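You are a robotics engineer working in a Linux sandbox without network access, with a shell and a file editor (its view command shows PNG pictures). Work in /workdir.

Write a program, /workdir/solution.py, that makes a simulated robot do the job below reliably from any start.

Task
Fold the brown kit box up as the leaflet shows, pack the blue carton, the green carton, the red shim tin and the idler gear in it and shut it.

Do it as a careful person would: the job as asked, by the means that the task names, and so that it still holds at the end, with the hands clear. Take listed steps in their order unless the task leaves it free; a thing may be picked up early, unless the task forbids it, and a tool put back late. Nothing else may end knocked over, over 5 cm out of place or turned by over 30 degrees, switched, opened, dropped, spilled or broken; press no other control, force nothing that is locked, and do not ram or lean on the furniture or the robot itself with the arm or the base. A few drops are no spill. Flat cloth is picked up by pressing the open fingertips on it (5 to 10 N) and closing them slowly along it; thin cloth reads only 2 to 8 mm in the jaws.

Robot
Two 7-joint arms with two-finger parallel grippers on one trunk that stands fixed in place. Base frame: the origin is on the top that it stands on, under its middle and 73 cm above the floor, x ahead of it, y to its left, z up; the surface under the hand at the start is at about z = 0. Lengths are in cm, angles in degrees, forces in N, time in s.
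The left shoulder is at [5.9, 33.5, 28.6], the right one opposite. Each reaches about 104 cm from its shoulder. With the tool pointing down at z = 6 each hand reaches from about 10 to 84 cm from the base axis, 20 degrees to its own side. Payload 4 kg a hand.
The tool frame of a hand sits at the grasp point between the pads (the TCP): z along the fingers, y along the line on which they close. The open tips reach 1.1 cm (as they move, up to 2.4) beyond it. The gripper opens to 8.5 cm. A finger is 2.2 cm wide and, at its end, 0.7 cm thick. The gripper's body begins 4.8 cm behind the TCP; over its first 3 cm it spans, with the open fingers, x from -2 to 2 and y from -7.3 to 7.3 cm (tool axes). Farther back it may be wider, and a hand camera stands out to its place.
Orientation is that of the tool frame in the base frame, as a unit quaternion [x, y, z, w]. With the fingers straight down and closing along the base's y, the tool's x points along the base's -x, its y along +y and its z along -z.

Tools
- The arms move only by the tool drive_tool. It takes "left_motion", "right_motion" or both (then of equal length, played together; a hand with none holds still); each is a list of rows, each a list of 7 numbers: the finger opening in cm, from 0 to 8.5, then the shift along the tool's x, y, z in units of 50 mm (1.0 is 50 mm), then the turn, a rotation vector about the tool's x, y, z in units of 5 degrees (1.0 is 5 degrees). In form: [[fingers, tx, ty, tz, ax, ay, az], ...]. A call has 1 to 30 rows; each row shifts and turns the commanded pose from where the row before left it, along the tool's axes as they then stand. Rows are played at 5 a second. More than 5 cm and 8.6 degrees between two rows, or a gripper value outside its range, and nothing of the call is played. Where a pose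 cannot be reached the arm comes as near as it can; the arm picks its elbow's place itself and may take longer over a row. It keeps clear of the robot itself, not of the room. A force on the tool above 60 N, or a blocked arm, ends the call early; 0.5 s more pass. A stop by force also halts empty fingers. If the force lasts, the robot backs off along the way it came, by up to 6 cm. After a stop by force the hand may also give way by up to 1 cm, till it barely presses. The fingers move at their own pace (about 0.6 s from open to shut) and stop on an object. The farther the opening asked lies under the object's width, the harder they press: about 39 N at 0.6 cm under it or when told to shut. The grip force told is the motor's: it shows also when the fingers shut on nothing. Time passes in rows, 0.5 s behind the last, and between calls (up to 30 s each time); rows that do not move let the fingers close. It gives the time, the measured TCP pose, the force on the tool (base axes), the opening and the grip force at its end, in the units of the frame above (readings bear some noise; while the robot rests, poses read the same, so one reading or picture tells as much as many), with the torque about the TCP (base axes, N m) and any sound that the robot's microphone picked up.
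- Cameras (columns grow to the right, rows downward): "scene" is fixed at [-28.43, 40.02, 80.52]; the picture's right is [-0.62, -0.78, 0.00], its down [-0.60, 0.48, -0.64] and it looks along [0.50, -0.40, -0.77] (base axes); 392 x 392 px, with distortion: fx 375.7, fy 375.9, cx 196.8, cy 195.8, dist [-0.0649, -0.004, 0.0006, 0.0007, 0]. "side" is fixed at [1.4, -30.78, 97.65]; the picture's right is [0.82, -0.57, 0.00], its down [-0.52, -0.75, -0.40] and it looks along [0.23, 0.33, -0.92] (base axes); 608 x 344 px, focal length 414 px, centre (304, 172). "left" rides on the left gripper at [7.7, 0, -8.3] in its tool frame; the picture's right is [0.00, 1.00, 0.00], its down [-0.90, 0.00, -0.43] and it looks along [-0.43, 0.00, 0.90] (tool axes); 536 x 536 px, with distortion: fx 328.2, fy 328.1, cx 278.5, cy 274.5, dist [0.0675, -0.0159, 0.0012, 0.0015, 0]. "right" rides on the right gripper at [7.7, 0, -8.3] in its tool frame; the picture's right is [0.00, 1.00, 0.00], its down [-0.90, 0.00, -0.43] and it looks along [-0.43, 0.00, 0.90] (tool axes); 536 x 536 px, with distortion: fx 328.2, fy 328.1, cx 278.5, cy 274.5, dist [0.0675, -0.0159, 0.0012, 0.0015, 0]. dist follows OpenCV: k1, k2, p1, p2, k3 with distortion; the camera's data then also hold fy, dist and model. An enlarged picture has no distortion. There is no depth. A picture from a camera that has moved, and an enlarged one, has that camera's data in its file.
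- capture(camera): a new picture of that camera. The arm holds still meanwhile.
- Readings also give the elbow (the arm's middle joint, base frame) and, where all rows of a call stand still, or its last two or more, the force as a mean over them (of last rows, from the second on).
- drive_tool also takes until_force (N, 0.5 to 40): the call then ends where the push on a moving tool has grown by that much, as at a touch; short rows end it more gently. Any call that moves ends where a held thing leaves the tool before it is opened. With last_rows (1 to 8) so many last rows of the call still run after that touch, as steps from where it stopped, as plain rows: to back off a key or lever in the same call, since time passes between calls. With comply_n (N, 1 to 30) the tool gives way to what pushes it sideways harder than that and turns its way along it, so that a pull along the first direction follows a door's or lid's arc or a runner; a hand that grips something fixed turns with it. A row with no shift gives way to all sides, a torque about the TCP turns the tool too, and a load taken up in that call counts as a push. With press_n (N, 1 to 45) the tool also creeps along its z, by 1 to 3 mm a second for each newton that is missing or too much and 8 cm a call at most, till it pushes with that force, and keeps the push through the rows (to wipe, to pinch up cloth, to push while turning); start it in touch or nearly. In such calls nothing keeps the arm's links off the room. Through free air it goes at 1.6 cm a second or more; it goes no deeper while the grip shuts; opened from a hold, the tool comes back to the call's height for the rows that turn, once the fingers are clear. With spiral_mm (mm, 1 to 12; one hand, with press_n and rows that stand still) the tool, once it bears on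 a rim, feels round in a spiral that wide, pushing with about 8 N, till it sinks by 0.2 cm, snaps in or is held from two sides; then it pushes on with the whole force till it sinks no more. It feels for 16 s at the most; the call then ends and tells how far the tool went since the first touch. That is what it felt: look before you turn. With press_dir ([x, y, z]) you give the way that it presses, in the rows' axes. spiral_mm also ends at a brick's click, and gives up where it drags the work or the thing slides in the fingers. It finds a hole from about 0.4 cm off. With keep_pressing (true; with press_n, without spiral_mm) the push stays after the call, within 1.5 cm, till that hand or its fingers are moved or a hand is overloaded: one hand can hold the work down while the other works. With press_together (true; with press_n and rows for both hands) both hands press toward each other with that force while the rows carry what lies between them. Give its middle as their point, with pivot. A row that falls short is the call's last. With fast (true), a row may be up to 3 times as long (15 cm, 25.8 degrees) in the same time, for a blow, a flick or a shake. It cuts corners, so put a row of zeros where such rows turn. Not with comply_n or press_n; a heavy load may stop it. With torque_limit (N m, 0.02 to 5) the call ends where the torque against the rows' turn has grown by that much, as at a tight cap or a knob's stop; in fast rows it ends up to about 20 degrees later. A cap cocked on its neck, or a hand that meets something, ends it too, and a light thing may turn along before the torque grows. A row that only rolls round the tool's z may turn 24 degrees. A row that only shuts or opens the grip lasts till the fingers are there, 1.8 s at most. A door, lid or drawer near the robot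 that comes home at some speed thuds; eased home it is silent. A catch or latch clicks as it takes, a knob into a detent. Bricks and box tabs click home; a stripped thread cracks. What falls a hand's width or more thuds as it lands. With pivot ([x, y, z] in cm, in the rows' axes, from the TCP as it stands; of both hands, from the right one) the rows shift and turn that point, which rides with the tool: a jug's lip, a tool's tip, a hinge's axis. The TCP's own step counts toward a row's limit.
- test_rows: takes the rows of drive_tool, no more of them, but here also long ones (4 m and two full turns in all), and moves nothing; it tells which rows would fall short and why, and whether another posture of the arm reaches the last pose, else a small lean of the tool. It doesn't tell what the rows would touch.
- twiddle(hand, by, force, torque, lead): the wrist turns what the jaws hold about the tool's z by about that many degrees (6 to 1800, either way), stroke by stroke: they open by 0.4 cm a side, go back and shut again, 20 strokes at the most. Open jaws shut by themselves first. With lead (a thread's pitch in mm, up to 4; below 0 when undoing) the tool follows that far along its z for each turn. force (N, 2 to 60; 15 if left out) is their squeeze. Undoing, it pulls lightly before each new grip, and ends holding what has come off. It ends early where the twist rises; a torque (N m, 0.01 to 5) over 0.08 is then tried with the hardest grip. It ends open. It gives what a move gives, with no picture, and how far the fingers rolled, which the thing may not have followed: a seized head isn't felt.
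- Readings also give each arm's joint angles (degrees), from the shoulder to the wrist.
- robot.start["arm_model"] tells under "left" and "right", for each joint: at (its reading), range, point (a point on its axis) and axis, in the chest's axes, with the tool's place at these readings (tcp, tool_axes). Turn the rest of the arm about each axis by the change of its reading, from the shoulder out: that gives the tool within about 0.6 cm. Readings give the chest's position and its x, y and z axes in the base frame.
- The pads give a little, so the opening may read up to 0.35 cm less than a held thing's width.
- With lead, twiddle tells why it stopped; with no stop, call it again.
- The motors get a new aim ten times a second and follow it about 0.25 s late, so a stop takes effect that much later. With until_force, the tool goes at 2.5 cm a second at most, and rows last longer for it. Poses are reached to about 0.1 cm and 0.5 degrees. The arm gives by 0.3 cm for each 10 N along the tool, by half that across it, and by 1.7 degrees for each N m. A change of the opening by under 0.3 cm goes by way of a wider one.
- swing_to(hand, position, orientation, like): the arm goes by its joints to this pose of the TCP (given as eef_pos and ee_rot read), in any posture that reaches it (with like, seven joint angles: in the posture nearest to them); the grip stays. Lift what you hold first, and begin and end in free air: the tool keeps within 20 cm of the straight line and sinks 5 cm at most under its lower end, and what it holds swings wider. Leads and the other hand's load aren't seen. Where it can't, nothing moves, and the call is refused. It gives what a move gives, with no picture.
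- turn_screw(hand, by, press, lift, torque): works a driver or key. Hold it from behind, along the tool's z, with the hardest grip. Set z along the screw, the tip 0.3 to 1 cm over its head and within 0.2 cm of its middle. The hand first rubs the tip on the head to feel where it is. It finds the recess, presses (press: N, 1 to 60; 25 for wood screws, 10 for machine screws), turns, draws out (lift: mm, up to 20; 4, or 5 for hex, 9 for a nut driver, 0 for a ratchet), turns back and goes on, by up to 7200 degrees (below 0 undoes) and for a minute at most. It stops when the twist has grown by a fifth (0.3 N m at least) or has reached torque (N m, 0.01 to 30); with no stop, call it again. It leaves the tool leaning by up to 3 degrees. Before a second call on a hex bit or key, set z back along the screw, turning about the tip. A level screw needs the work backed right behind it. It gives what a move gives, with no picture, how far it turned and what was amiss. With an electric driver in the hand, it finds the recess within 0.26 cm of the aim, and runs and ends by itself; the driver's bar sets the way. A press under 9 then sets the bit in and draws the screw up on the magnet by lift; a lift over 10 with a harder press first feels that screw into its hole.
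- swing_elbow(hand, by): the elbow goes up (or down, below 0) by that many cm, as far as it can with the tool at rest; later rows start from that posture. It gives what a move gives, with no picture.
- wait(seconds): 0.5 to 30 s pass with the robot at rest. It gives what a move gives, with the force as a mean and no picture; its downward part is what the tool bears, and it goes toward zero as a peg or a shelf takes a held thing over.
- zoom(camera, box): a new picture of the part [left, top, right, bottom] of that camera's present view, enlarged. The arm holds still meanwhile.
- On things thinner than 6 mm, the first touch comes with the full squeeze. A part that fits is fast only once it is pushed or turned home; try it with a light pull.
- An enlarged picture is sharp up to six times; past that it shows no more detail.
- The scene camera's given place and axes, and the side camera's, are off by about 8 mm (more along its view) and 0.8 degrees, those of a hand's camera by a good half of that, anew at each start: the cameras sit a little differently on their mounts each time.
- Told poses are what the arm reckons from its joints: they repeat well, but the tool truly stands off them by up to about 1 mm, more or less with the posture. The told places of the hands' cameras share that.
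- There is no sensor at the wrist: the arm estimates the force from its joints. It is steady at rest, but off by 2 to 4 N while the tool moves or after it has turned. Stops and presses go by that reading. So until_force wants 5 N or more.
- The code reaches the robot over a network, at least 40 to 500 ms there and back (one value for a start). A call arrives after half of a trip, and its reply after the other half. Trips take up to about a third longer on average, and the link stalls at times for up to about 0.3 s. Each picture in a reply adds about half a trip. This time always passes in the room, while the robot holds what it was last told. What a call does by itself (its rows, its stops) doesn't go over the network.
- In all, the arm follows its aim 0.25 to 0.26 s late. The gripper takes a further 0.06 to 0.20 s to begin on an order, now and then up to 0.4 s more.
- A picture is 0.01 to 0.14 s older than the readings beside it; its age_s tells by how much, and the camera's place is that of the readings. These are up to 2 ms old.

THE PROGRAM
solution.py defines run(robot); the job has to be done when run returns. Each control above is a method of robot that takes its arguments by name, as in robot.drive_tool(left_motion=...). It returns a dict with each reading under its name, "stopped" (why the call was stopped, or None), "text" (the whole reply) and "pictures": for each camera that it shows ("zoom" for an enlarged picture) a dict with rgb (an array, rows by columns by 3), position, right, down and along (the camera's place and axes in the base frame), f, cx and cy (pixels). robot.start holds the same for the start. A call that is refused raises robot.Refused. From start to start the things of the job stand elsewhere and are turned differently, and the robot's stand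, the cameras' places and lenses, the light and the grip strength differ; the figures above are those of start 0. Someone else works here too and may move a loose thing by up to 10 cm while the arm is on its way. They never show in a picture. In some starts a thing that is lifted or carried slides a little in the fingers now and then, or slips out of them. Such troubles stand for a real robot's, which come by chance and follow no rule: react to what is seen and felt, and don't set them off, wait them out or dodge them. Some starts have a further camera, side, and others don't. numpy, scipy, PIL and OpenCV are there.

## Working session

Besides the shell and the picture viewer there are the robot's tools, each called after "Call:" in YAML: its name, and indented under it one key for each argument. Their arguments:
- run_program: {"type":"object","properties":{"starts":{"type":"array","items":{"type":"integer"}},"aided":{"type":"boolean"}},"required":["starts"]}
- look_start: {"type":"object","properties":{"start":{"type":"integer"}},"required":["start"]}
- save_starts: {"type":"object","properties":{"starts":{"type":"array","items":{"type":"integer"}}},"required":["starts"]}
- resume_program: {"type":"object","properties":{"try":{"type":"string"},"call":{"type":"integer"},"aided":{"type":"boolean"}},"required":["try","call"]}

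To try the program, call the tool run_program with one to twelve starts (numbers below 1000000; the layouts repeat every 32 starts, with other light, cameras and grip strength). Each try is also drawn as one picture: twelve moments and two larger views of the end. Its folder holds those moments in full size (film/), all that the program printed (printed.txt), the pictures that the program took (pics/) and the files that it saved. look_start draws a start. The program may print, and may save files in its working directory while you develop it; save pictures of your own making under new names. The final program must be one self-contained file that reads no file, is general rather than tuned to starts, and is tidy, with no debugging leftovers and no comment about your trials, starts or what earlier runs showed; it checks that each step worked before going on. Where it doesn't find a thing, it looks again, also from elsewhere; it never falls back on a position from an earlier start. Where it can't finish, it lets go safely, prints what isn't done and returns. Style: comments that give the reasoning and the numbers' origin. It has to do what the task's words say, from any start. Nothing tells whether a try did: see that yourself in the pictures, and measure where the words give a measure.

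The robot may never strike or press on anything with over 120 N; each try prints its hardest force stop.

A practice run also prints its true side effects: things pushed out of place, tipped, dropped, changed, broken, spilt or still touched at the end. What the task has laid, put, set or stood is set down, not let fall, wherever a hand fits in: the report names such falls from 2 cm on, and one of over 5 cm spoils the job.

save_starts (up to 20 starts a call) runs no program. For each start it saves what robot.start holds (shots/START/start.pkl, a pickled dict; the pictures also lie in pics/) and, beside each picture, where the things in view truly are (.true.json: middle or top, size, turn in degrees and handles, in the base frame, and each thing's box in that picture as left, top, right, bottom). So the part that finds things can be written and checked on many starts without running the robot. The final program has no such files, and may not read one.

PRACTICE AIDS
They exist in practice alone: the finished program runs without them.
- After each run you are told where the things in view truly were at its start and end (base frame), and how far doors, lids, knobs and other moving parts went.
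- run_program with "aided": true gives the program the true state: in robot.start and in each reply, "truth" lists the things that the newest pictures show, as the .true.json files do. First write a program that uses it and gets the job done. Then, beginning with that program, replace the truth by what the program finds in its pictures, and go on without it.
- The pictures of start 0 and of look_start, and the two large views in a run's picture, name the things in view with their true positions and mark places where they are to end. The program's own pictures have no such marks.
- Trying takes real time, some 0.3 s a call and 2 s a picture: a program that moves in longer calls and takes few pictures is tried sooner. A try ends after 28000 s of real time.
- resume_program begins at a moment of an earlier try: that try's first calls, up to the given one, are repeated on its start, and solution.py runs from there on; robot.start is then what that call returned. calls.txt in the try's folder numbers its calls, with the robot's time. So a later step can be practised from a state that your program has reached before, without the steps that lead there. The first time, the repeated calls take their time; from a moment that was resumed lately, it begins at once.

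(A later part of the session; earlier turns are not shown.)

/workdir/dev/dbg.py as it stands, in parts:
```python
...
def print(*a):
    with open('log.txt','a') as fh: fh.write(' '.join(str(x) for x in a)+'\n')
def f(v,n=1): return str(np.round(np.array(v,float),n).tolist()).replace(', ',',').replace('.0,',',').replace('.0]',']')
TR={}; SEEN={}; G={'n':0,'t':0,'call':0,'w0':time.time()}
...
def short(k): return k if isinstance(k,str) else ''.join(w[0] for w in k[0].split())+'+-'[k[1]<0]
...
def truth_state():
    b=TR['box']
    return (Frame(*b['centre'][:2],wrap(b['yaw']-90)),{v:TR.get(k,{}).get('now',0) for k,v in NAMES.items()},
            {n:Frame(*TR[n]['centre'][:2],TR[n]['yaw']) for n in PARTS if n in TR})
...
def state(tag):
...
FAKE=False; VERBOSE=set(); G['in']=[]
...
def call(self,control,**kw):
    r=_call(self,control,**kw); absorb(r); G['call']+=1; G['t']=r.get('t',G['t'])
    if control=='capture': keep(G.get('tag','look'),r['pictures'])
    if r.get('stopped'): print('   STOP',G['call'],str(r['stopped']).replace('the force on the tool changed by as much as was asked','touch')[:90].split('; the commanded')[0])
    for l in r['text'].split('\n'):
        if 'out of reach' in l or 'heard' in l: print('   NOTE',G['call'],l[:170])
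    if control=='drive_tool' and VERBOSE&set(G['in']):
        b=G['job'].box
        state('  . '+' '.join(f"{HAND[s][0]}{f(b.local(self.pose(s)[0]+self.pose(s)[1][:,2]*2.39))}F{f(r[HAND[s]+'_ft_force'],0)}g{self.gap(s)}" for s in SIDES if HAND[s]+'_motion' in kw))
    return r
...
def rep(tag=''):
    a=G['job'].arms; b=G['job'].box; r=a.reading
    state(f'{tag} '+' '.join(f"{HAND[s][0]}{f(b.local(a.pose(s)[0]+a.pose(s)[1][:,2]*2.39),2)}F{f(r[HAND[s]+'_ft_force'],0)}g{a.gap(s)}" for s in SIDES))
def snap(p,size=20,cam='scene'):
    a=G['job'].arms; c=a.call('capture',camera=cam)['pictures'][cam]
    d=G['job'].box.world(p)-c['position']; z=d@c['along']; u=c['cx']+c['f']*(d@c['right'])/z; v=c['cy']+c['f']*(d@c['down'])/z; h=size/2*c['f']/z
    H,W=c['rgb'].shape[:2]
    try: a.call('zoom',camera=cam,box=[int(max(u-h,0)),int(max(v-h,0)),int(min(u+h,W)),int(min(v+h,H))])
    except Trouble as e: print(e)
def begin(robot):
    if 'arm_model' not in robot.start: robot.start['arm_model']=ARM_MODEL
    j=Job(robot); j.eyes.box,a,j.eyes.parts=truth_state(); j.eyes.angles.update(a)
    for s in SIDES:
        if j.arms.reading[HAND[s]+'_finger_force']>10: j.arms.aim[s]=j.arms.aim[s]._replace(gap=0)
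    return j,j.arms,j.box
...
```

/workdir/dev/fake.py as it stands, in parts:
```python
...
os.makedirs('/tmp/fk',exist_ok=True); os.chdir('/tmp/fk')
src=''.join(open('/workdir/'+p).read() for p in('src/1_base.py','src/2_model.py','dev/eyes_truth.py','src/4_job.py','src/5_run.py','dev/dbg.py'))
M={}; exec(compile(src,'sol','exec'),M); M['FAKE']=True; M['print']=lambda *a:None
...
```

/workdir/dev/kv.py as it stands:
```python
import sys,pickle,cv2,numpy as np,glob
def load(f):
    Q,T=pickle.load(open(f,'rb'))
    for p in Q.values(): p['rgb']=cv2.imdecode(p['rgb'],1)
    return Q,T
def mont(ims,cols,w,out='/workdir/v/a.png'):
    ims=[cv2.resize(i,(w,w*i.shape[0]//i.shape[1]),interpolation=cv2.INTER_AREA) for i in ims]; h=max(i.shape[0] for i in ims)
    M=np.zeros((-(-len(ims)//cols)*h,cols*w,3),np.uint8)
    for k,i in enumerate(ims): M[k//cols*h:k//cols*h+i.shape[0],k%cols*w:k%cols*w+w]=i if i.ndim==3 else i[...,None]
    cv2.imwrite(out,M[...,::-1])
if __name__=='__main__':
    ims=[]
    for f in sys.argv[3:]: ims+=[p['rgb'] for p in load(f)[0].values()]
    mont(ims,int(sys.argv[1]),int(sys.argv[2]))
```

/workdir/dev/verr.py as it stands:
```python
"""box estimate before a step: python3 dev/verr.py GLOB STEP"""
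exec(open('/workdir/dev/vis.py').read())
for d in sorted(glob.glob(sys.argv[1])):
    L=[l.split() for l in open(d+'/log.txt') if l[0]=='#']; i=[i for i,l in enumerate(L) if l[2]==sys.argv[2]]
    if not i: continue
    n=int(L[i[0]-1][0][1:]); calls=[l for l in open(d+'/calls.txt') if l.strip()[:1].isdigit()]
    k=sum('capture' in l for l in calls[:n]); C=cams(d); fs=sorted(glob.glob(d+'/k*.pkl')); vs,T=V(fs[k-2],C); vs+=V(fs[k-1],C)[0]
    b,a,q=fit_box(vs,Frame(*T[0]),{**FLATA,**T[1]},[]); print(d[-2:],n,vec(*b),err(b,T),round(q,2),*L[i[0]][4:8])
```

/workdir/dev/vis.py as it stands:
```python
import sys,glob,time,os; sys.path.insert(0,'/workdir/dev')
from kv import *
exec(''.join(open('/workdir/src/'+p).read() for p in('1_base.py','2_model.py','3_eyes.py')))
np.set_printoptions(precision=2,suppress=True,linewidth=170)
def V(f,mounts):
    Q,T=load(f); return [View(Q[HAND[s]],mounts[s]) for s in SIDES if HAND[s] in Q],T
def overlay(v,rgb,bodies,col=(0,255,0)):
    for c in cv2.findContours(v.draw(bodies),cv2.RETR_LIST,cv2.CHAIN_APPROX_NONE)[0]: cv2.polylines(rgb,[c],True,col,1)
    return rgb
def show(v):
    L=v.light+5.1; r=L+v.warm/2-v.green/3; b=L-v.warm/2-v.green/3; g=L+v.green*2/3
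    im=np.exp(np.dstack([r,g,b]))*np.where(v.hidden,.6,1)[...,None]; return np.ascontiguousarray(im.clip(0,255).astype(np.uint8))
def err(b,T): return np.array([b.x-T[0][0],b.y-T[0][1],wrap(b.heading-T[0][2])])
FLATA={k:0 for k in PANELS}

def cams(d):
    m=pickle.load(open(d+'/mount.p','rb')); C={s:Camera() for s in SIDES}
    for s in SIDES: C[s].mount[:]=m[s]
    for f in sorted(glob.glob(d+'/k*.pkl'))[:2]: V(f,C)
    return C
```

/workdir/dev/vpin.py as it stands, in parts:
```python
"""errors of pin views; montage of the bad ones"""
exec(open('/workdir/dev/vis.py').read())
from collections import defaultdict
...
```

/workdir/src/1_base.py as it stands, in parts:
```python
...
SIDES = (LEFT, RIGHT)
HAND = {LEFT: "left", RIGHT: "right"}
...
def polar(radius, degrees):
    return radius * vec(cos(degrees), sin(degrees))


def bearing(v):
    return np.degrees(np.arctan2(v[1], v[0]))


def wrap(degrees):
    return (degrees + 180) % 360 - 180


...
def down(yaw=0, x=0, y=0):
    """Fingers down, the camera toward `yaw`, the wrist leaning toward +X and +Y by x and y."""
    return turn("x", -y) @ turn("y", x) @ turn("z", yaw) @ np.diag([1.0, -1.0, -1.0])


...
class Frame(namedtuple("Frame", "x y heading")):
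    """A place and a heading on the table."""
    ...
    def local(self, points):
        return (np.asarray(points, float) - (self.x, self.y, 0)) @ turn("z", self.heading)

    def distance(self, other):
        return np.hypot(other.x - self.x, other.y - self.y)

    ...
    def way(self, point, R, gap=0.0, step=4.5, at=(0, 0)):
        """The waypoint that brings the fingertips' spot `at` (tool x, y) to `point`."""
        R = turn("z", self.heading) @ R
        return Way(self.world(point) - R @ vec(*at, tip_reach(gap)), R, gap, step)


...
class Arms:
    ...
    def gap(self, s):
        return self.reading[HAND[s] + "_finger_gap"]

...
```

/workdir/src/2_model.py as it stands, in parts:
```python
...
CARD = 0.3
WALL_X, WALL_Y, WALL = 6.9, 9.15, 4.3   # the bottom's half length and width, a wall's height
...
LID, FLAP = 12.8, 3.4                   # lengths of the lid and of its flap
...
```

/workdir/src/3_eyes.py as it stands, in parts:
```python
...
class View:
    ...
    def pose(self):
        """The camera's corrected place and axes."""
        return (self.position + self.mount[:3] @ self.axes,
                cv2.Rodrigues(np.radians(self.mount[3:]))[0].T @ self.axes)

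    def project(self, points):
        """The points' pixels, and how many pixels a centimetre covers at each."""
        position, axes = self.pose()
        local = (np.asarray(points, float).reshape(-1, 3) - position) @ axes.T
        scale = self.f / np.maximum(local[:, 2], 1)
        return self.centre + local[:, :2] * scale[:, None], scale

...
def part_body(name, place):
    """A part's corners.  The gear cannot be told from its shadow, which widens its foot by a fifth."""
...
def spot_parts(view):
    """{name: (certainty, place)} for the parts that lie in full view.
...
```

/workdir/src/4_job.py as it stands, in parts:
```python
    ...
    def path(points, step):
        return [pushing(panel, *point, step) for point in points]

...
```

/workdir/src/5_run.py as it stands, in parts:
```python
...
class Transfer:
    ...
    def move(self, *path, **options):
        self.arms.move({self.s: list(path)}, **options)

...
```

```bash
cd /workdir && ./lga
```

```text
02:58:53
== 064_start45
#1 t118   . l[17.9,-0.1,0]F[0,1,5]g0.0 r[-5.1,-0,0.5]F[-2,-6,31]g0.0 [22.5,0.2,0] s+=87 fe+=88 be+=-34 s-=86 fe-=88 be-=-33
#2 t120   . l[17,0,0.1]F[15,2,2]g0.0 r[-5.2,-0,0.5]F[-4,-5,31]g0.0 [22.3,0.3,0] 
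#3 t121   . l[16.8,0,1.6]F[13,1,3]g0.0 [22.3,0.3,0] front=4 top=6 inner=5
#4 t122   . l[15.6,0,3.4]F[12,1,7]g0.0 [22.3,0.3,0] front=-0 top=29 inner=20
#5 t124   . l[15.6,0,4.1]F[-1,1,3]g0.0 [22.3,0.3,0] top=19 inner=6
#6 t125   . l[17,0,0.1]F[1,1,2]g0.0 [22.3,0.3,0] 
#7 t126   . l[16.2,-0,2.1]F[3,2,2]g0.0 [22.3,0.3,0] front=2 top=26 inner=9
#8 t127   . l[14.3,-0,3.7]F[5,1,5]g0.0 [22.3,0.3,0] top=46 inner=19
#9 t128   . l[12.6,-0.1,3.9]F[5,1,5]g0.0 [22.3,0.3,0] front=7 top=62
#10 t130   . l[8.3,-0.1,6.6]F[4,-0,4]g0.0 [22.3,0.3,0] front=59 top=55 inner=15
#11 t132   . l[4.3,0,5.7]F[3,0,4]g0.0 [22.3,0.3,0] front=91 top=60 fe+=93 fe-=93
#12 t134   . l[2.2,0,3.3]F[-1,0,7]g0.0 [22.3,0.3,0] top=95 inner=19 s+=90 s-=90
#13 t136   . l[2.4,0,0.9]F[-3,-0,5]g0.0 [22.3,0.3,0] top=98 inner=44
#14 t143   . l[4,0.2,1.1]F[-14,-1,1]g0.0 [22.7,0.4,0] front=88 top=96 inner=62 fe+=90 fe-=90
#15 t149   . l[5.5,0.1,1.6]F[-26,-0,8]g0.0 [23.6,0.5,-1] top=82 inner=83
#16 t152   . l[5.5,0,1.1]F[-8,2,12]g0.0 [23.6,0.5,-1] top=78 inner=90
#17 t154   . l[3.5,0,8.1]F[1,1,2]g0.0 r[-5.1,-0.2,7.4]F[-1,0,0]g0.0 [23.5,0.4,-1] front=51 top=56 inner=50 s+=87 s-=86 fe-=88
#17 t154 end [23.5,0.4,-1] 
wall 164
```

```bash
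cd /workdir && python3 - <<'E'
p='dev/dbg.py'; s=open(p).read()
s=s.replace('''    if control=='drive_tool' and VERBOSE''','''    if control=='drive_tool' and G['in'] and G['in'][-1] not in('measure','survey') and not FAKE:
        b=G['job'].box; o=f"#{G['call']} {G['in'][0]} "+' '.join(f"{HAND[s][0]}{f(b.local(self.pose(s)[0]+self.pose(s)[1][:,2]*2.39))}F{f(r[HAND[s]+'_ft_force'],0)}g{self.gap(s)}" for s in SIDES if HAND[s]+'_motion' in kw)
        if TR:
            tb,ta,_=truth_state(); S=G.setdefault('seen',{})
            o+=' '+f([*b.local((tb.x,tb.y,0))[:2],wrap(tb.heading-b.heading)])+' '+' '.join(f'{short(k)}={v:.0f}' for k,v in ta.items() if abs(v-S.get(k,0))>1.5 and not S.update({k:v}))
        with open('v.txt','a') as fh: fh.write(o.replace('g0.0','')+'\\n')
    if control=='drive_tool' and VERBOSE''')
open(p,'w').write(s)
E
cat > dev/x.py <<'E'
def experiment(robot):
    j,a,b=begin(robot); state('begin')
E
./mk dev/x.py; sed -n 55,66p runs/063_start45/calls.txt; ls runs/063_start45 | grep -v pkl; ls runs/063_start45/film
```

```text
55 114.2 s drive_tool
56 119.2 s drive_tool
57 124.1 s drive_tool
58 127.7 s drive_tool
59 131.2 s drive_tool
60 137.7 s drive_tool
61 144.3 s drive_tool
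62 147.2 s drive_tool
63 149.1 s drive_tool
64 151.7 s drive_tool
65 151.8 s capture
66 151.9 s capture
calls.txt
film
film.png
log.txt
mount.p
pics
printed.txt
solution.py
00_0s.png
01_25s.png
02_37s.png
03_58s.png
04_79s.png
05_99s.png
06_112s.png
07_138s.png
08_167s.png
09_199s.png
10_223s.png
11_263s.png
```

Call:
resume_program:
  try: "063_start45"
  call: 57
  aided: true

```text
start 45: the program ran to its end; ended at 124 s after 0 calls; force stops 0; side effects: kit box is still touched; kit box inner is still touched; picture: runs/065_start45/film.png
truly, at the start (base frame, cm): brown kit box middle [24.2, 5.0, 0.2], turned 109.0 degrees; blue carton middle [28.7, -22.1, 1.0], turned -47.0 degrees; brown kit box inside top [24.0, 5.0, 0.3], turned 109.0 degrees; green carton middle [11.2, -19.0, 0.9], turned 162.0 degrees; red shim tin middle [31.6, 29.0, 0.9], turned -112.0 degrees; idler gear middle [23.5, 24.6, 0.9], turned 50.0 degrees; brown kit box left front ear middle [36.6, -2.7, 0.2], turned to -0.0 degrees (shut 90.0, open 0.0); brown kit box left side middle [27.8, -5.7, 0.2], turned to 0.0 degrees (shut 90.0, open 0.0); brown kit box inner wall middle [37.5, 9.5, 0.2], turned to 0.0 degrees (shut 90.0, open 0.0); brown kit box right front ear middle [29.4, 18.7, 0.2], turned to -0.0 degrees (shut 90.0, open 0.0); brown kit box wall top middle [35.2, 8.7, 0.2], turned to -0.0 degrees (shut 90.0, open 0.0); brown kit box front wall middle [32.8, 7.9, 0.2], turned to -0.0 degrees (shut 90.0, open 0.0); brown kit box left back ear middle [19.2, -8.5, 0.2], turned to 0.0 degrees (shut 90.0, open 0.0); brown kit box right side middle [20.6, 15.8, 0.2], turned to 0.0 degrees (shut 90.0, open 0.0); brown kit box back wall middle [15.6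, 2.1, 0.2], turned to -0.0 degrees (shut 90.0, open 0.0)
truly, at the end (base frame, cm): brown kit box middle [22.3, 0.3, 0.1], turned 90.0 degrees; blue carton middle [28.7, -22.1, 1.0], turned -47.0 degrees; brown kit box inside top [22.2, 0.3, 0.3], turned 90.0 degrees; green carton middle [11.2, -19.0, 0.9], turned 162.0 degrees; red shim tin middle [31.6, 29.0, 0.9], turned -112.0 degrees; idler gear middle [23.5, 24.6, 0.9], turned 50.0 degrees; brown kit box inner wall middle [34.0, 0.3, 3.2], turned to 56.2 degrees (shut 90.0, open 0.0); brown kit box back wall middle [13.3, 0.3, 0.1], turned to 0.2 degrees (shut 90.0, open 0.0); brown kit box wall top middle [33.8, 0.3, 0.9], turned to 27.9 degrees (shut 90.0, open 0.0); brown kit box front wall middle [31.4, 0.3, 0.4], turned to 7.1 degrees (shut 90.0, open 0.0); brown kit box right front ear middle [29.0, 6.9, 2.5], turned to 88.0 degrees (shut 90.0, open 0.0); brown kit box left front ear middle [29.0, -6.3, 2.5], turned to 87.6 degrees (shut 90.0, open 0.0); brown kit box left side middle [22.4, -9.0, 2.3], turned to 86.1 degrees (shut 90.0, open 0.0); brown kit box left back ear middle [13.7, -10.3, 2.2], turned to -32.7 degrees (shut 90.0, open 0.0); brown kit box right side middle [22.3, 9.6, 2.3], turned to 86.6 degrees (shut 90.0, open 0.0); brown kit box right back ear middle [13.7, 10.9, 2.2], turned to -34.4 degrees (shut 90.0, open 0.0)
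truly, parts that move: brown kit box left front ear turns from 90 (shut) to 0 (open) degrees: -0 at the start, -0 to 87.6 on the way, 87.6 at the end; brown kit box left side turns from 90 (shut) to 0 (open) degrees: 0 at the start, 0 to 86.1 on the way, 86.1 at the end; brown kit box inner wall turns from 90 (shut) to 0 (open) degrees: 0 at the start, 0 to 56.2 on the way, 56.2 at the end; brown kit box right front ear turns from 90 (shut) to 0 (open) degrees: -0 at the start, -0 to 88 on the way, 88 at the end; brown kit box wall top turns from 90 (shut) to 0 (open) degrees: -0 at the start, -0 to 27.9 on the way, 27.9 at the end; brown kit box front wall turns from 90 (shut) to 0 (open) degrees: -0 at the start, -0 to 7.1 on the way, 7.1 at the end; brown kit box left back ear turns from 90 (shut) to 0 (open) degrees: 0 at the start, -32.7 to 0 on the way, -32.7 at the end; brown kit box right side turns from 90 (shut) to 0 (open) degrees: 0 at the start, 0 to 86.6 on the way, 86.6 at the end
```

```bash
cd /workdir && sed -n 240,250p runs/063_start46/calls.txt | tr '\n' ';'; python3 dev/verr.py 'runs/06[13]*' shut_lid; cat > dev/x.py <<'E'
def experiment(robot):
    j,a,b=begin(robot); rep('begin')
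    for c in ('scene','side'):
        if c in robot.start.get('pictures',{c:0}) or 1:
            try: snap((5,0,5),22,c)
            except Trouble: pass
    a.call('capture',camera='left')
E
./mk dev/x.py
```

```text
240 523.4 s drive_tool;241 528.0 s drive_tool;242 532.4 s drive_tool;243 537.0 s drive_tool;244 538.6 s drive_tool;245 542.3 s drive_tool;246 545.6 s drive_tool;247 547.1 s drive_tool;248 549.9 s drive_tool;249 552.1 s swing_to;250 552.5 s capture;33 230 [30.37 -1.44 19.09] [-0.03 -0.04 -0.91] 0.91 [31,-1.2,20] back=87 lid=94 flap=85
34 240 [30.45 -1.44 18.91] [-0.05  0.16 -1.09] 0.93 [31,-1.3,18] top=81 inner=98 back=87
35 331 [30.57 -1.53 19.68] [ 0.07 -0.03 -0.32] 0.87 [31,-1.1,21] back=87 lid=94 flap=86
37 246 [30.28 -1.69 20.09] [-0.22 -0.19  0.09] 0.94 ERR[-0.3,-0.2,0.4] [30.9,-1.2,20] back=87 lid=94
38 270 [30.3  -1.47 19.84] [-0.2  -0.17 -0.16] 0.92 [b[2.5,3.6]] [g[2.9,-3.9]] [32.5,-0.5,19] top=89
39 240 [30.46 -1.44 19.3 ] [-0.04  0.16 -0.7 ] 0.91 [31,-1.3,20] back=87 lid=94 flap=85
40 248 [30.57 -1.51 20.01] [-0.03 -0.11  1.01] 0.9 [31,-1,19] back=87 lid=94 flap=86
41 259 [30.3  -1.47 19.42] [-0.2  -0.17  0.42] 0.91 [30.9,-1,19] back=87 lid=94 flap=85
46 240 [30.29 -1.56 19.92] [-0.21 -0.06 -0.08] 0.92 [30.6,-1.3,19] back=79 lid=47 flap=39
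47 259 [30.37 -1.54 19.91] [-0.13 -0.04 -0.09] 0.93 [31,-1.3,20] back=87 lid=94 flap=86
48 240 [30.43 -1.47 19.58] [-0.07 -0.07 -0.42] 0.94 [31.1,-1.2,19] back=87 lid=93 flap=86
```

Call:
resume_program:
  try: "063_start46"
  call: 246
  aided: true

```text
start 46: the program ran to its end; ended at 549 s after 5 calls; force stops 0; side effects: kit box lid is still touched; picture: runs/066_start46/film.png
truly, at the start (base frame, cm): brown kit box middle [20.9, 4.0, 0.2], turned 92.0 degrees; blue carton middle [26.3, -18.2, 1.0], turned 170.0 degrees; brown kit box inside top [20.8, 4.0, 0.3], turned 92.0 degrees; green carton middle [18.5, -27.6, 0.9], turned -107.0 degrees; red shim tin middle [35.7, 21.9, 0.9], turned 135.0 degrees; idler gear middle [27.1, 23.0, 0.9], turned 162.0 degrees; brown kit box right front ear middle [29.7, 15.7, 0.2], turned to -0.0 degrees (shut 90.0, open 0.0); brown kit box inner wall middle [34.9, 4.6, 0.2], turned to 0.0 degrees (shut 90.0, open 0.0); brown kit box wall top middle [32.5, 4.5, 0.2], turned to -0.0 degrees (shut 90.0, open 0.0); brown kit box front wall middle [30.0, 4.4, 0.2], turned to -0.0 degrees (shut 90.0, open 0.0); brown kit box left front ear middle [30.7, -6.9, 0.2], turned to -0.0 degrees (shut 90.0, open 0.0); brown kit box right side middle [20.5, 15.3, 0.2], turned to 0.0 degrees (shut 90.0, open 0.0); brown kit box left side middle [21.4, -7.3, 0.2], turned to 0.0 degrees (shut 90.0, open 0.0)
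truly, at the end (base frame, cm): brown kit box middle [30.6, -1.3, 0.2], turned 109.0 degrees; brown kit box wall top middle [36.8, 0.9, 4.5], turned to 84.3 degrees (shut 90.0, open 0.0); brown kit box lid flap middle [37.8, 1.2, 4.6], turned to 11.5 degrees (shut 90.0, open 0.0); brown kit box back wall middle [24.1, -3.6, 2.3], turned to 90.6 degrees (shut 90.0, open 0.0); brown kit box inner wall middle [36.4, 0.8, 2.4], turned to 94.7 degrees (shut 90.0, open 0.0); brown kit box front wall middle [37.1, 1.0, 2.3], turned to 89.3 degrees (shut 90.0, open 0.0); brown kit box left back ear middle [26.6, -9.8, 2.3], turned to 90.0 degrees (shut 90.0, open 0.0); brown kit box lid middle [30.1, -1.4, 4.7], turned to 87.4 degrees (shut 90.0, open 0.0); brown kit box right front ear middle [34.7, 7.0, 2.3], turned to 89.5 degrees (shut 90.0, open 0.0); brown kit box left lid wing middle [33.3, -9.4, 3.1], turned to 95.5 degrees (shut 90.0, open 0.0); brown kit box left side middle [33.6, -9.9, 2.3], turned to 90.2 degrees (shut 90.0, open 0.0); brown kit box right lid wing middle [27.6, 6.7, 3.1], turned to 95.9 degrees (shut 90.0, open 0.0); brown kit box right side middle [27.5, 7.4, 2.3], turned to 89.7 degrees (shut 90.0, open 0.0); leaflet middle [-18.0, 3.8, 13.3], turned 91.0 degrees
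truly, parts that move: brown kit box right front ear turns from 90 (shut) to 0 (open) degrees: -0 at the start, -69.7 to 161.4 on the way, 89.5 at the end; brown kit box inner wall turns from 90 (shut) to 0 (open) degrees: 0 at the start, 0 to 108.2 on the way, 94.7 at the end; brown kit box wall top turns from 90 (shut) to 0 (open) degrees: -0 at the start, -0 to 97.5 on the way, 84.3 at the end; brown kit box front wall turns from 90 (shut) to 0 (open) degrees: -0 at the start, -0 to 90.7 on the way, 89.3 at the end; brown kit box left front ear turns from 90 (shut) to 0 (open) degrees: -0 at the start, -64.3 to 160.8 on the way, 89.5 at the end; brown kit box right side turns from 90 (shut) to 0 (open) degrees: 0 at the start, 0 to 158 on the way, 89.7 at the end; brown kit box left side turns from 90 (shut) to 0 (open) degrees: 0 at the start, 0 to 156.5 on the way, 90.2 at the end; brown kit box right back ear turns from 90 (shut) to 0 (open) degrees: 0 at the start, -69.6 to 158.4 on the way, 90 at the end
```

```bash
cd /workdir && ./lga 220; ls runs/066*/pics
```

```text
03:12:59
== 066_start46
#0 t0 begin l[5.72,-0.12,4.57]F[-3,0,11]g5.08 r[-8.31,-2.33,2.55]F[1,-0,-0]g0.0 [30.6,-1.3,19] front=89 top=84 inner=95 back=91 lid=87 flap=17 fe+=90 be+=90 fe-=90 be-=90
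#5 t0 end [30.6,-1.3,19] flap=12 s+=90 w+=96 s-=90 w-=96
wall 688
293_scene.json
293_scene.png
294_zoom.json
294_zoom.png
295_side.json
295_side.png
296_zoom.json
296_zoom.png
297_left.json
297_left.png
```

```bash
cd /workdir && cat > dev/x.py <<'E'
def experiment(robot):
    j,a,b=begin(robot); rep('begin'); a.call('capture',camera='left'); print(f(a.pose(1)[0]),f(a.reading['left_joint angles']))
    b=Frame(30.29,-1.56,19.92); rear,front=2.2,1.7
    def fork(point, gap=8, lean=0, step=2): return b.way((point[0], 0, point[1]), down(90, x=lean), gap, step, at=(0, -gap / 2))
    def on_top(slope): return (-WALL_X, WALL + CARD / 2) + polar(LID - rear, slope) + polar(CARD / 2, slope + 90)
    def tucking(slope, flap):
        span = (rear, -CARD / 2) + polar(front, -flap) + polar(CARD / 2, 90 - flap)
        return fork(on_top(slope), np.linalg.norm(span), -slope - bearing(span), 0.7)
    print(f(fork(on_top(27),3.8,-14).p))
    for pair in ((27, 45), (26, 60), (25, 75), (24, 90), (23, 102), (22, 114), (18, 114), (15, 114), (12.5, 114)):
        a.move({1:[tucking(*pair)]}); rep(str(pair))
        if pair[0] in(24,18): a.call('capture',camera='left')
E
./mk dev/x.py
```

```text
(no output)
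```

Call:
resume_program:
  try: "063_start46"
  call: 244
  aided: true

```text
start 46: the program ran to its end; ended at 554 s after 12 calls; force stops 0; side effects: kit box flap is still touched; kit box back is still touched; picture: runs/067_start46/film.png
truly, at the start (base frame, cm): brown kit box middle [20.9, 4.0, 0.2], turned 92.0 degrees; blue carton middle [26.3, -18.2, 1.0], turned 170.0 degrees; brown kit box inside top [20.8, 4.0, 0.3], turned 92.0 degrees; green carton middle [18.5, -27.6, 0.9], turned -107.0 degrees; red shim tin middle [35.7, 21.9, 0.9], turned 135.0 degrees; idler gear middle [27.1, 23.0, 0.9], turned 162.0 degrees; brown kit box right front ear middle [29.7, 15.7, 0.2], turned to -0.0 degrees (shut 90.0, open 0.0); brown kit box inner wall middle [34.9, 4.6, 0.2], turned to 0.0 degrees (shut 90.0, open 0.0); brown kit box wall top middle [32.5, 4.5, 0.2], turned to -0.0 degrees (shut 90.0, open 0.0); brown kit box front wall middle [30.0, 4.4, 0.2], turned to -0.0 degrees (shut 90.0, open 0.0); brown kit box left front ear middle [30.7, -6.9, 0.2], turned to -0.0 degrees (shut 90.0, open 0.0); brown kit box right side middle [20.5, 15.3, 0.2], turned to 0.0 degrees (shut 90.0, open 0.0); brown kit box left side middle [21.4, -7.3, 0.2], turned to 0.0 degrees (shut 90.0, open 0.0)
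truly, at the end (base frame, cm): brown kit box middle [30.6, -1.3, 0.2], turned 109.0 degrees; blue carton middle [34.2, -4.1, 1.3], turned -160.0 degrees; brown kit box inside top [30.4, -1.3, 0.3], turned 109.0 degrees; green carton middle [28.5, -6.2, 1.2], turned -70.0 degrees; red shim tin middle [32.1, 3.0, 1.2], turned 165.0 degrees; idler gear middle [26.7, 1.1, 1.2], turned -169.0 degrees; brown kit box lid flap middle [35.5, 0.4, 5.4], turned to 103.8 degrees (shut 90.0, open 0.0); brown kit box wall top middle [36.8, 0.9, 4.5], turned to 83.6 degrees (shut 90.0, open 0.0); brown kit box back wall middle [23.9, -3.6, 2.3], turned to 85.8 degrees (shut 90.0, open 0.0); brown kit box left back ear middle [26.6, -9.8, 2.3], turned to 89.3 degrees (shut 90.0, open 0.0); brown kit box inner wall middle [36.5, 0.8, 2.4], turned to 95.3 degrees (shut 90.0, open 0.0); brown kit box front wall middle [37.1, 1.0, 2.3], turned to 89.3 degrees (shut 90.0, open 0.0); brown kit box lid middle [29.7, -1.6, 5.8], turned to 82.1 degrees (shut 90.0, open 0.0); brown kit box left front ear middle [38.9, -5.2, 2.3], turned to 89.5 degrees (shut 90.0, open 0.0); brown kit box right front ear middle [34.7, 7.0, 2.3], turned to 89.5 degrees (shut 90.0, open 0.0); brown kit box left lid wing middle [33.1, -9.5, 4.3], turned to 95.5 degrees (shut 90.0, open 0.0)
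truly, parts that move: brown kit box right front ear turns from 90 (shut) to 0 (open) degrees: -0 at the start, -69.7 to 161.4 on the way, 89.5 at the end; brown kit box inner wall turns from 90 (shut) to 0 (open) degrees: 0 at the start, 0 to 108.2 on the way, 95.3 at the end; brown kit box wall top turns from 90 (shut) to 0 (open) degrees: -0 at the start, -0 to 97.5 on the way, 83.6 at the end; brown kit box front wall turns from 90 (shut) to 0 (open) degrees: -0 at the start, -0 to 90.7 on the way, 89.3 at the end; brown kit box left front ear turns from 90 (shut) to 0 (open) degrees: -0 at the start, -64.3 to 160.8 on the way, 89.5 at the end; brown kit box right side turns from 90 (shut) to 0 (open) degrees: 0 at the start, 0 to 158 on the way, 89.7 at the end; brown kit box left side turns from 90 (shut) to 0 (open) degrees: 0 at the start, 0 to 156.5 on the way, 90.2 at the end; brown kit box right back ear turns from 90 (shut) to 0 (open) degrees: 0 at the start, -69.6 to 158.4 on the way, 89.1 at the end
```

```bash
cd /workdir && ./lga 220 | sed 's/ r\[[^g]*g0.0//'; python3 -c "
import sys,glob,cv2; sys.path.insert(0,'dev')
from kv import mont
mont([cv2.imread(f)[150:500,100:450,::-1] for f in sorted(glob.glob('runs/067*/pics/*left.png'))],3,350)"
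```

```text
03:27:31
== 067_start46
#0 t0 begin l[3.49,-0.16,9.81]F[2,-0,1]g3.85 [31.1,-1.1,19] front=89 top=84 inner=95 back=89 lid=61 flap=51 be+=90 w+=97 be-=90 w-=96
[33.9,-0.3,12.1] [91.8,34.8,47.1,110.5,-17.7,40.4,-148.1]
[33.8,-0.3,12]
#2 t541 (27, 45) l[3.32,-0.1,9.37]F[-1,-1,-1]g4.08 [31.1,-1.1,19] back=86 lid=67 flap=54
#3 t542 (26, 60) l[3.34,-0.07,9.01]F[3,-0,1]g3.55 [30.9,-1.2,19] back=84 lid=70 flap=63
#4 t544 (25, 75) l[3.4,-0.08,8.73]F[3,1,1]g3.33 [30.9,-1.2,19] flap=74 s-=90
#5 t546 (24, 90) l[3.39,-0.07,8.45]F[3,1,2]g3.05 [30.8,-1.2,19] lid=72 flap=84 fe-=90
#7 t548 (23, 102) l[3.37,-0.08,8.27]F[3,1,1]g2.85 [30.8,-1.3,19] flap=91
#8 t549 (22, 114) l[3.34,-0.11,8.08]F[5,1,3]g2.48 [30.7,-1.3,19] flap=100
#9 t551 (18, 114) l[3.47,-0.04,7.28]F[5,1,4]g2.48 [30.7,-1.3,19] lid=77 flap=103 fe+=90
#11 t552 (15, 114) l[3.6,-0.03,6.64]F[6,-1,2]g2.48 [30.6,-1.3,19] back=86 lid=80
#12 t554 (12.5, 114) l[3.67,-0.01,6.16]F[5,3,1]g2.48 [30.6,-1.3,19] lid=82
#12 t554 end [30.6,-1.3,19] 
wall 754
```

View /workdir/v/a.png

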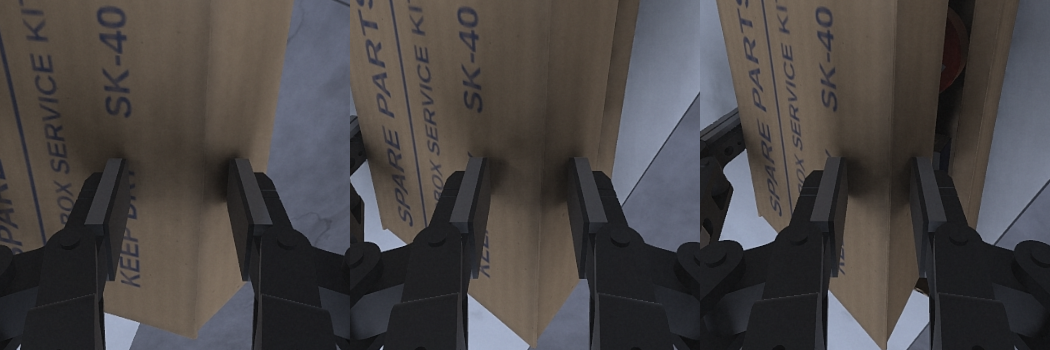

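```bash
cd /workdir && cat > dev/x.py <<'E'
def experiment(robot):
    j,a,b=begin(robot); rep('begin'); print(robot.start['text'][:400].replace('\n','|')); a.call('capture',camera='left'); snap((3,3,3),24,'scene')
    print(TR['red shim tin'])
E
./mk dev/x.py
```

```text
(no output)
```

Call:
resume_program:
  try: "063_start42"
  call: 204
  aided: true

```text
start 42: the program ran to its end; ended at 399 s after 3 calls; force stops 0; side effects: kit shims is still touched; picture: runs/068_start42/film.png
truly, at the start (base frame, cm): brown kit box middle [24.1, 2.4, 0.2], turned 88.0 degrees; blue carton middle [30.8, -18.4, 1.0], turned -50.0 degrees; brown kit box inside top [24.0, 2.4, 0.3], turned 88.0 degrees; green carton middle [11.0, -22.6, 0.9], turned 148.0 degrees; red shim tin middle [33.1, 19.8, 0.9], turned -100.0 degrees; idler gear middle [24.4, 21.4, 0.9], turned -47.0 degrees; brown kit box left front ear middle [33.1, -9.1, 0.2], turned to -0.0 degrees (shut 90.0, open 0.0); brown kit box inner wall middle [38.1, 2.1, 0.2], turned to 0.0 degrees (shut 90.0, open 0.0); brown kit box wall top middle [35.7, 2.1, 0.2], turned to -0.0 degrees (shut 90.0, open 0.0); brown kit box left side middle [23.8, -8.9, 0.2], turned to 0.0 degrees (shut 90.0, open 0.0); brown kit box front wall middle [33.2, 2.2, 0.2], turned to -0.0 degrees (shut 90.0, open 0.0); brown kit box right front ear middle [33.7, 13.5, 0.2], turned to -0.0 degrees (shut 90.0, open 0.0); brown kit box right side middle [24.4, 13.7, 0.2], turned to 0.0 degrees (shut 90.0, open 0.0); brown kit box left back ear middle [14.8, -8.6, 0.2], turned to 0.0 degrees (shut 90.0, open 0.0); brown kit box back wall middle [15.1, 2.7, 0.2], turned to -0.0 degrees (shut 90.0, open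 0.0); brown kit box right back ear middle [15.4, 14.0, 0.2], turned to 0.0 degrees (shut 90.0, open 0.0)
truly, at the end (base frame, cm): brown kit box middle [30.5, 0.0, 0.2], turned 90.0 degrees; blue carton middle [27.3, 3.7, 1.3], turned -90.0 degrees; brown kit box inside top [30.3, 0.0, 0.3], turned 90.0 degrees; green carton middle [33.4, -3.7, 1.2], turned -91.0 degrees; red shim tin middle [27.5, -3.8, 2.9], turned -90.0 degrees; idler gear middle [27.6, -3.8, 1.2], turned -37.0 degrees; brown kit box left back ear middle [23.9, -6.7, 2.3], turned to 89.3 degrees (shut 90.0, open 0.0); brown kit box left side middle [30.5, -9.2, 2.3], turned to 90.1 degrees (shut 90.0, open 0.0); brown kit box back wall middle [21.9, 0.0, 1.5], turned to 38.2 degrees (shut 90.0, open 0.0); brown kit box inner wall middle [36.7, 0.0, 2.4], turned to 96.0 degrees (shut 90.0, open 0.0); brown kit box left front ear middle [37.1, -6.4, 2.3], turned to 89.5 degrees (shut 90.0, open 0.0); brown kit box wall top middle [37.1, 0.0, 4.5], turned to 83.0 degrees (shut 90.0, open 0.0); brown kit box front wall middle [37.4, 0.0, 2.3], turned to 89.4 degrees (shut 90.0, open 0.0); brown kit box right back ear middle [23.8, 6.7, 2.3], turned to 87.9 degrees (shut 90.0, open 0.0); brown kit box left lid wing middle [16.2, -8.6, 8.4], turned to 95.6 degrees (shut 90.0, open 0.0); brown kit box lid middle [15.3, 0.0, 7.0], turned to 2.6 degrees (shut 90.0, open 0.0)
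truly, parts that move: brown kit box left front ear turns from 90 (shut) to 0 (open) degrees: -0 at the start, -69.5 to 161 on the way, 89.5 at the end; brown kit box inner wall turns from 90 (shut) to 0 (open) degrees: 0 at the start, 0 to 108.6 on the way, 96 at the end; brown kit box wall top turns from 90 (shut) to 0 (open) degrees: -0 at the start, -0 to 98.2 on the way, 83 at the end; brown kit box left side turns from 90 (shut) to 0 (open) degrees: 0 at the start, -0.1 to 158 on the way, 90.1 at the end; brown kit box front wall turns from 90 (shut) to 0 (open) degrees: -0 at the start, -0 to 90.7 on the way, 89.4 at the end; brown kit box right front ear turns from 90 (shut) to 0 (open) degrees: -0 at the start, -68.5 to 158.7 on the way, 89.5 at the end; brown kit box right side turns from 90 (shut) to 0 (open) degrees: 0 at the start, 0 to 157.7 on the way, 90.2 at the end; brown kit box left back ear turns from 90 (shut) to 0 (open) degrees: 0 at the start, -69.5 to 164.7 on the way, 89.3 at the end
```

```bash
cd /workdir && ./lga 420
```

```text
03:39:49
== 068_start42
#0 t0 begin l[-3.38,-3.72,1.98]F[-2,-1,1]g4.75 r[15.44,-41.94,18.77]F[2,3,-3]g8.51 [30.5,0,0] front=89 top=83 inner=96 back=38 lid=3 be+=88 s-=90 fe-=90 be-=89 w-=96
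t: 398.4|left_eef_pos: [27.13, -3.73, 4.37]|left_ee_rot: [1.0, -0.001, -0.002, -0.002]|left_ft_force: [-2.4, -1.2, 1.1]|left_moment: [0.36, -0.58, -0.07]|left_finger_gap: 4.75|left_finger_force: 43.2|left_joint angles: [59.6, 37.7, -0.4, 110.0, 0.4, 32.6, -60.1]|left_elbow: [19.49, 11.11, 61.9]|right_eef_pos: [45.94, -41.93, 21.16]|right_ee_rot: [1.0, -0.001, 0.0, 0.003]|right_ft_force: [1.6, 3.2,
{'name': 'red shim tin', 'centre': [27.5, -3.8, 2.9], 'size': [4.8, 4.8, 1.8], 'yaw': -90.0, 'tilt': 0, 'foot_top_z': [2.0, 3.8]}
#3 t0 end [30.5,0,0] 
wall 596
```

```bash
cd /workdir && cat > dev/vfalse.py <<'E'
"""sightings that are far off"""
exec(open('/workdir/dev/vis.py').read())
ims=[]
for d in sorted(glob.glob(sys.argv[1])):
    m=cams(d)
    for i,f in enumerate(sorted(glob.glob(d+'/k*.pkl'))):
        (v,),T=V(f,m)
        for n,(q,g) in spot_parts(v).items():
            e=g.distance(Frame(*T[2][n]))
            if e>2.4 and (q>.7 or e>5):
                im=overlay(v,show(v),[part_body(n,g)]); u=v.project((g.x,g.y,1))[0][0]; im=cv2.getRectSubPix(im,(160,160),tuple(map(float,u.clip(0,535))))
                cv2.putText(im,f'{d[-3:]} k{i+1} {n[0]} e{e:.0f} q{q:.2f}',(2,12),0,.4,(255,255,0)); ims.append(im)
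print(len(ims))
if ims: mont(ims[:27],9,160)
E
time python3 dev/vfalse.py 'runs/06[13]*'; cp v/a.png v/b.png; python3 dev/vpin.py 'runs/063*'
```

```text
57
('blue carton', False) 10 miss 0 mean [0.19 0.88] max e 0.31 min q 0.73
('blue carton', True) 6 miss 0 mean [0.17 0.82] max e 0.26 min q 0.54
('green carton', False) 8 miss 0 mean [0.17 0.95] max e 0.31 min q 0.93
('green carton', True) 6 miss 0 mean [0.18 0.87] max e 0.24 min q 0.82
('idler gear', False) 6 miss 0 mean [0.39 0.93] max e 0.53 min q 0.9
('idler gear', True) 6 miss 1 mean [0.44 0.9 ] max e 0.63 min q 0.86
('red shim tin', False) 19 miss 0 mean [0.3  0.96] max e 0.41 min q 0.94
('red shim tin', True) 5 miss 0 mean [0.22 0.96] max e 0.37 min q 0.95
real	1m11.737s
user	1m11.109s
sys	0m2.146s
```

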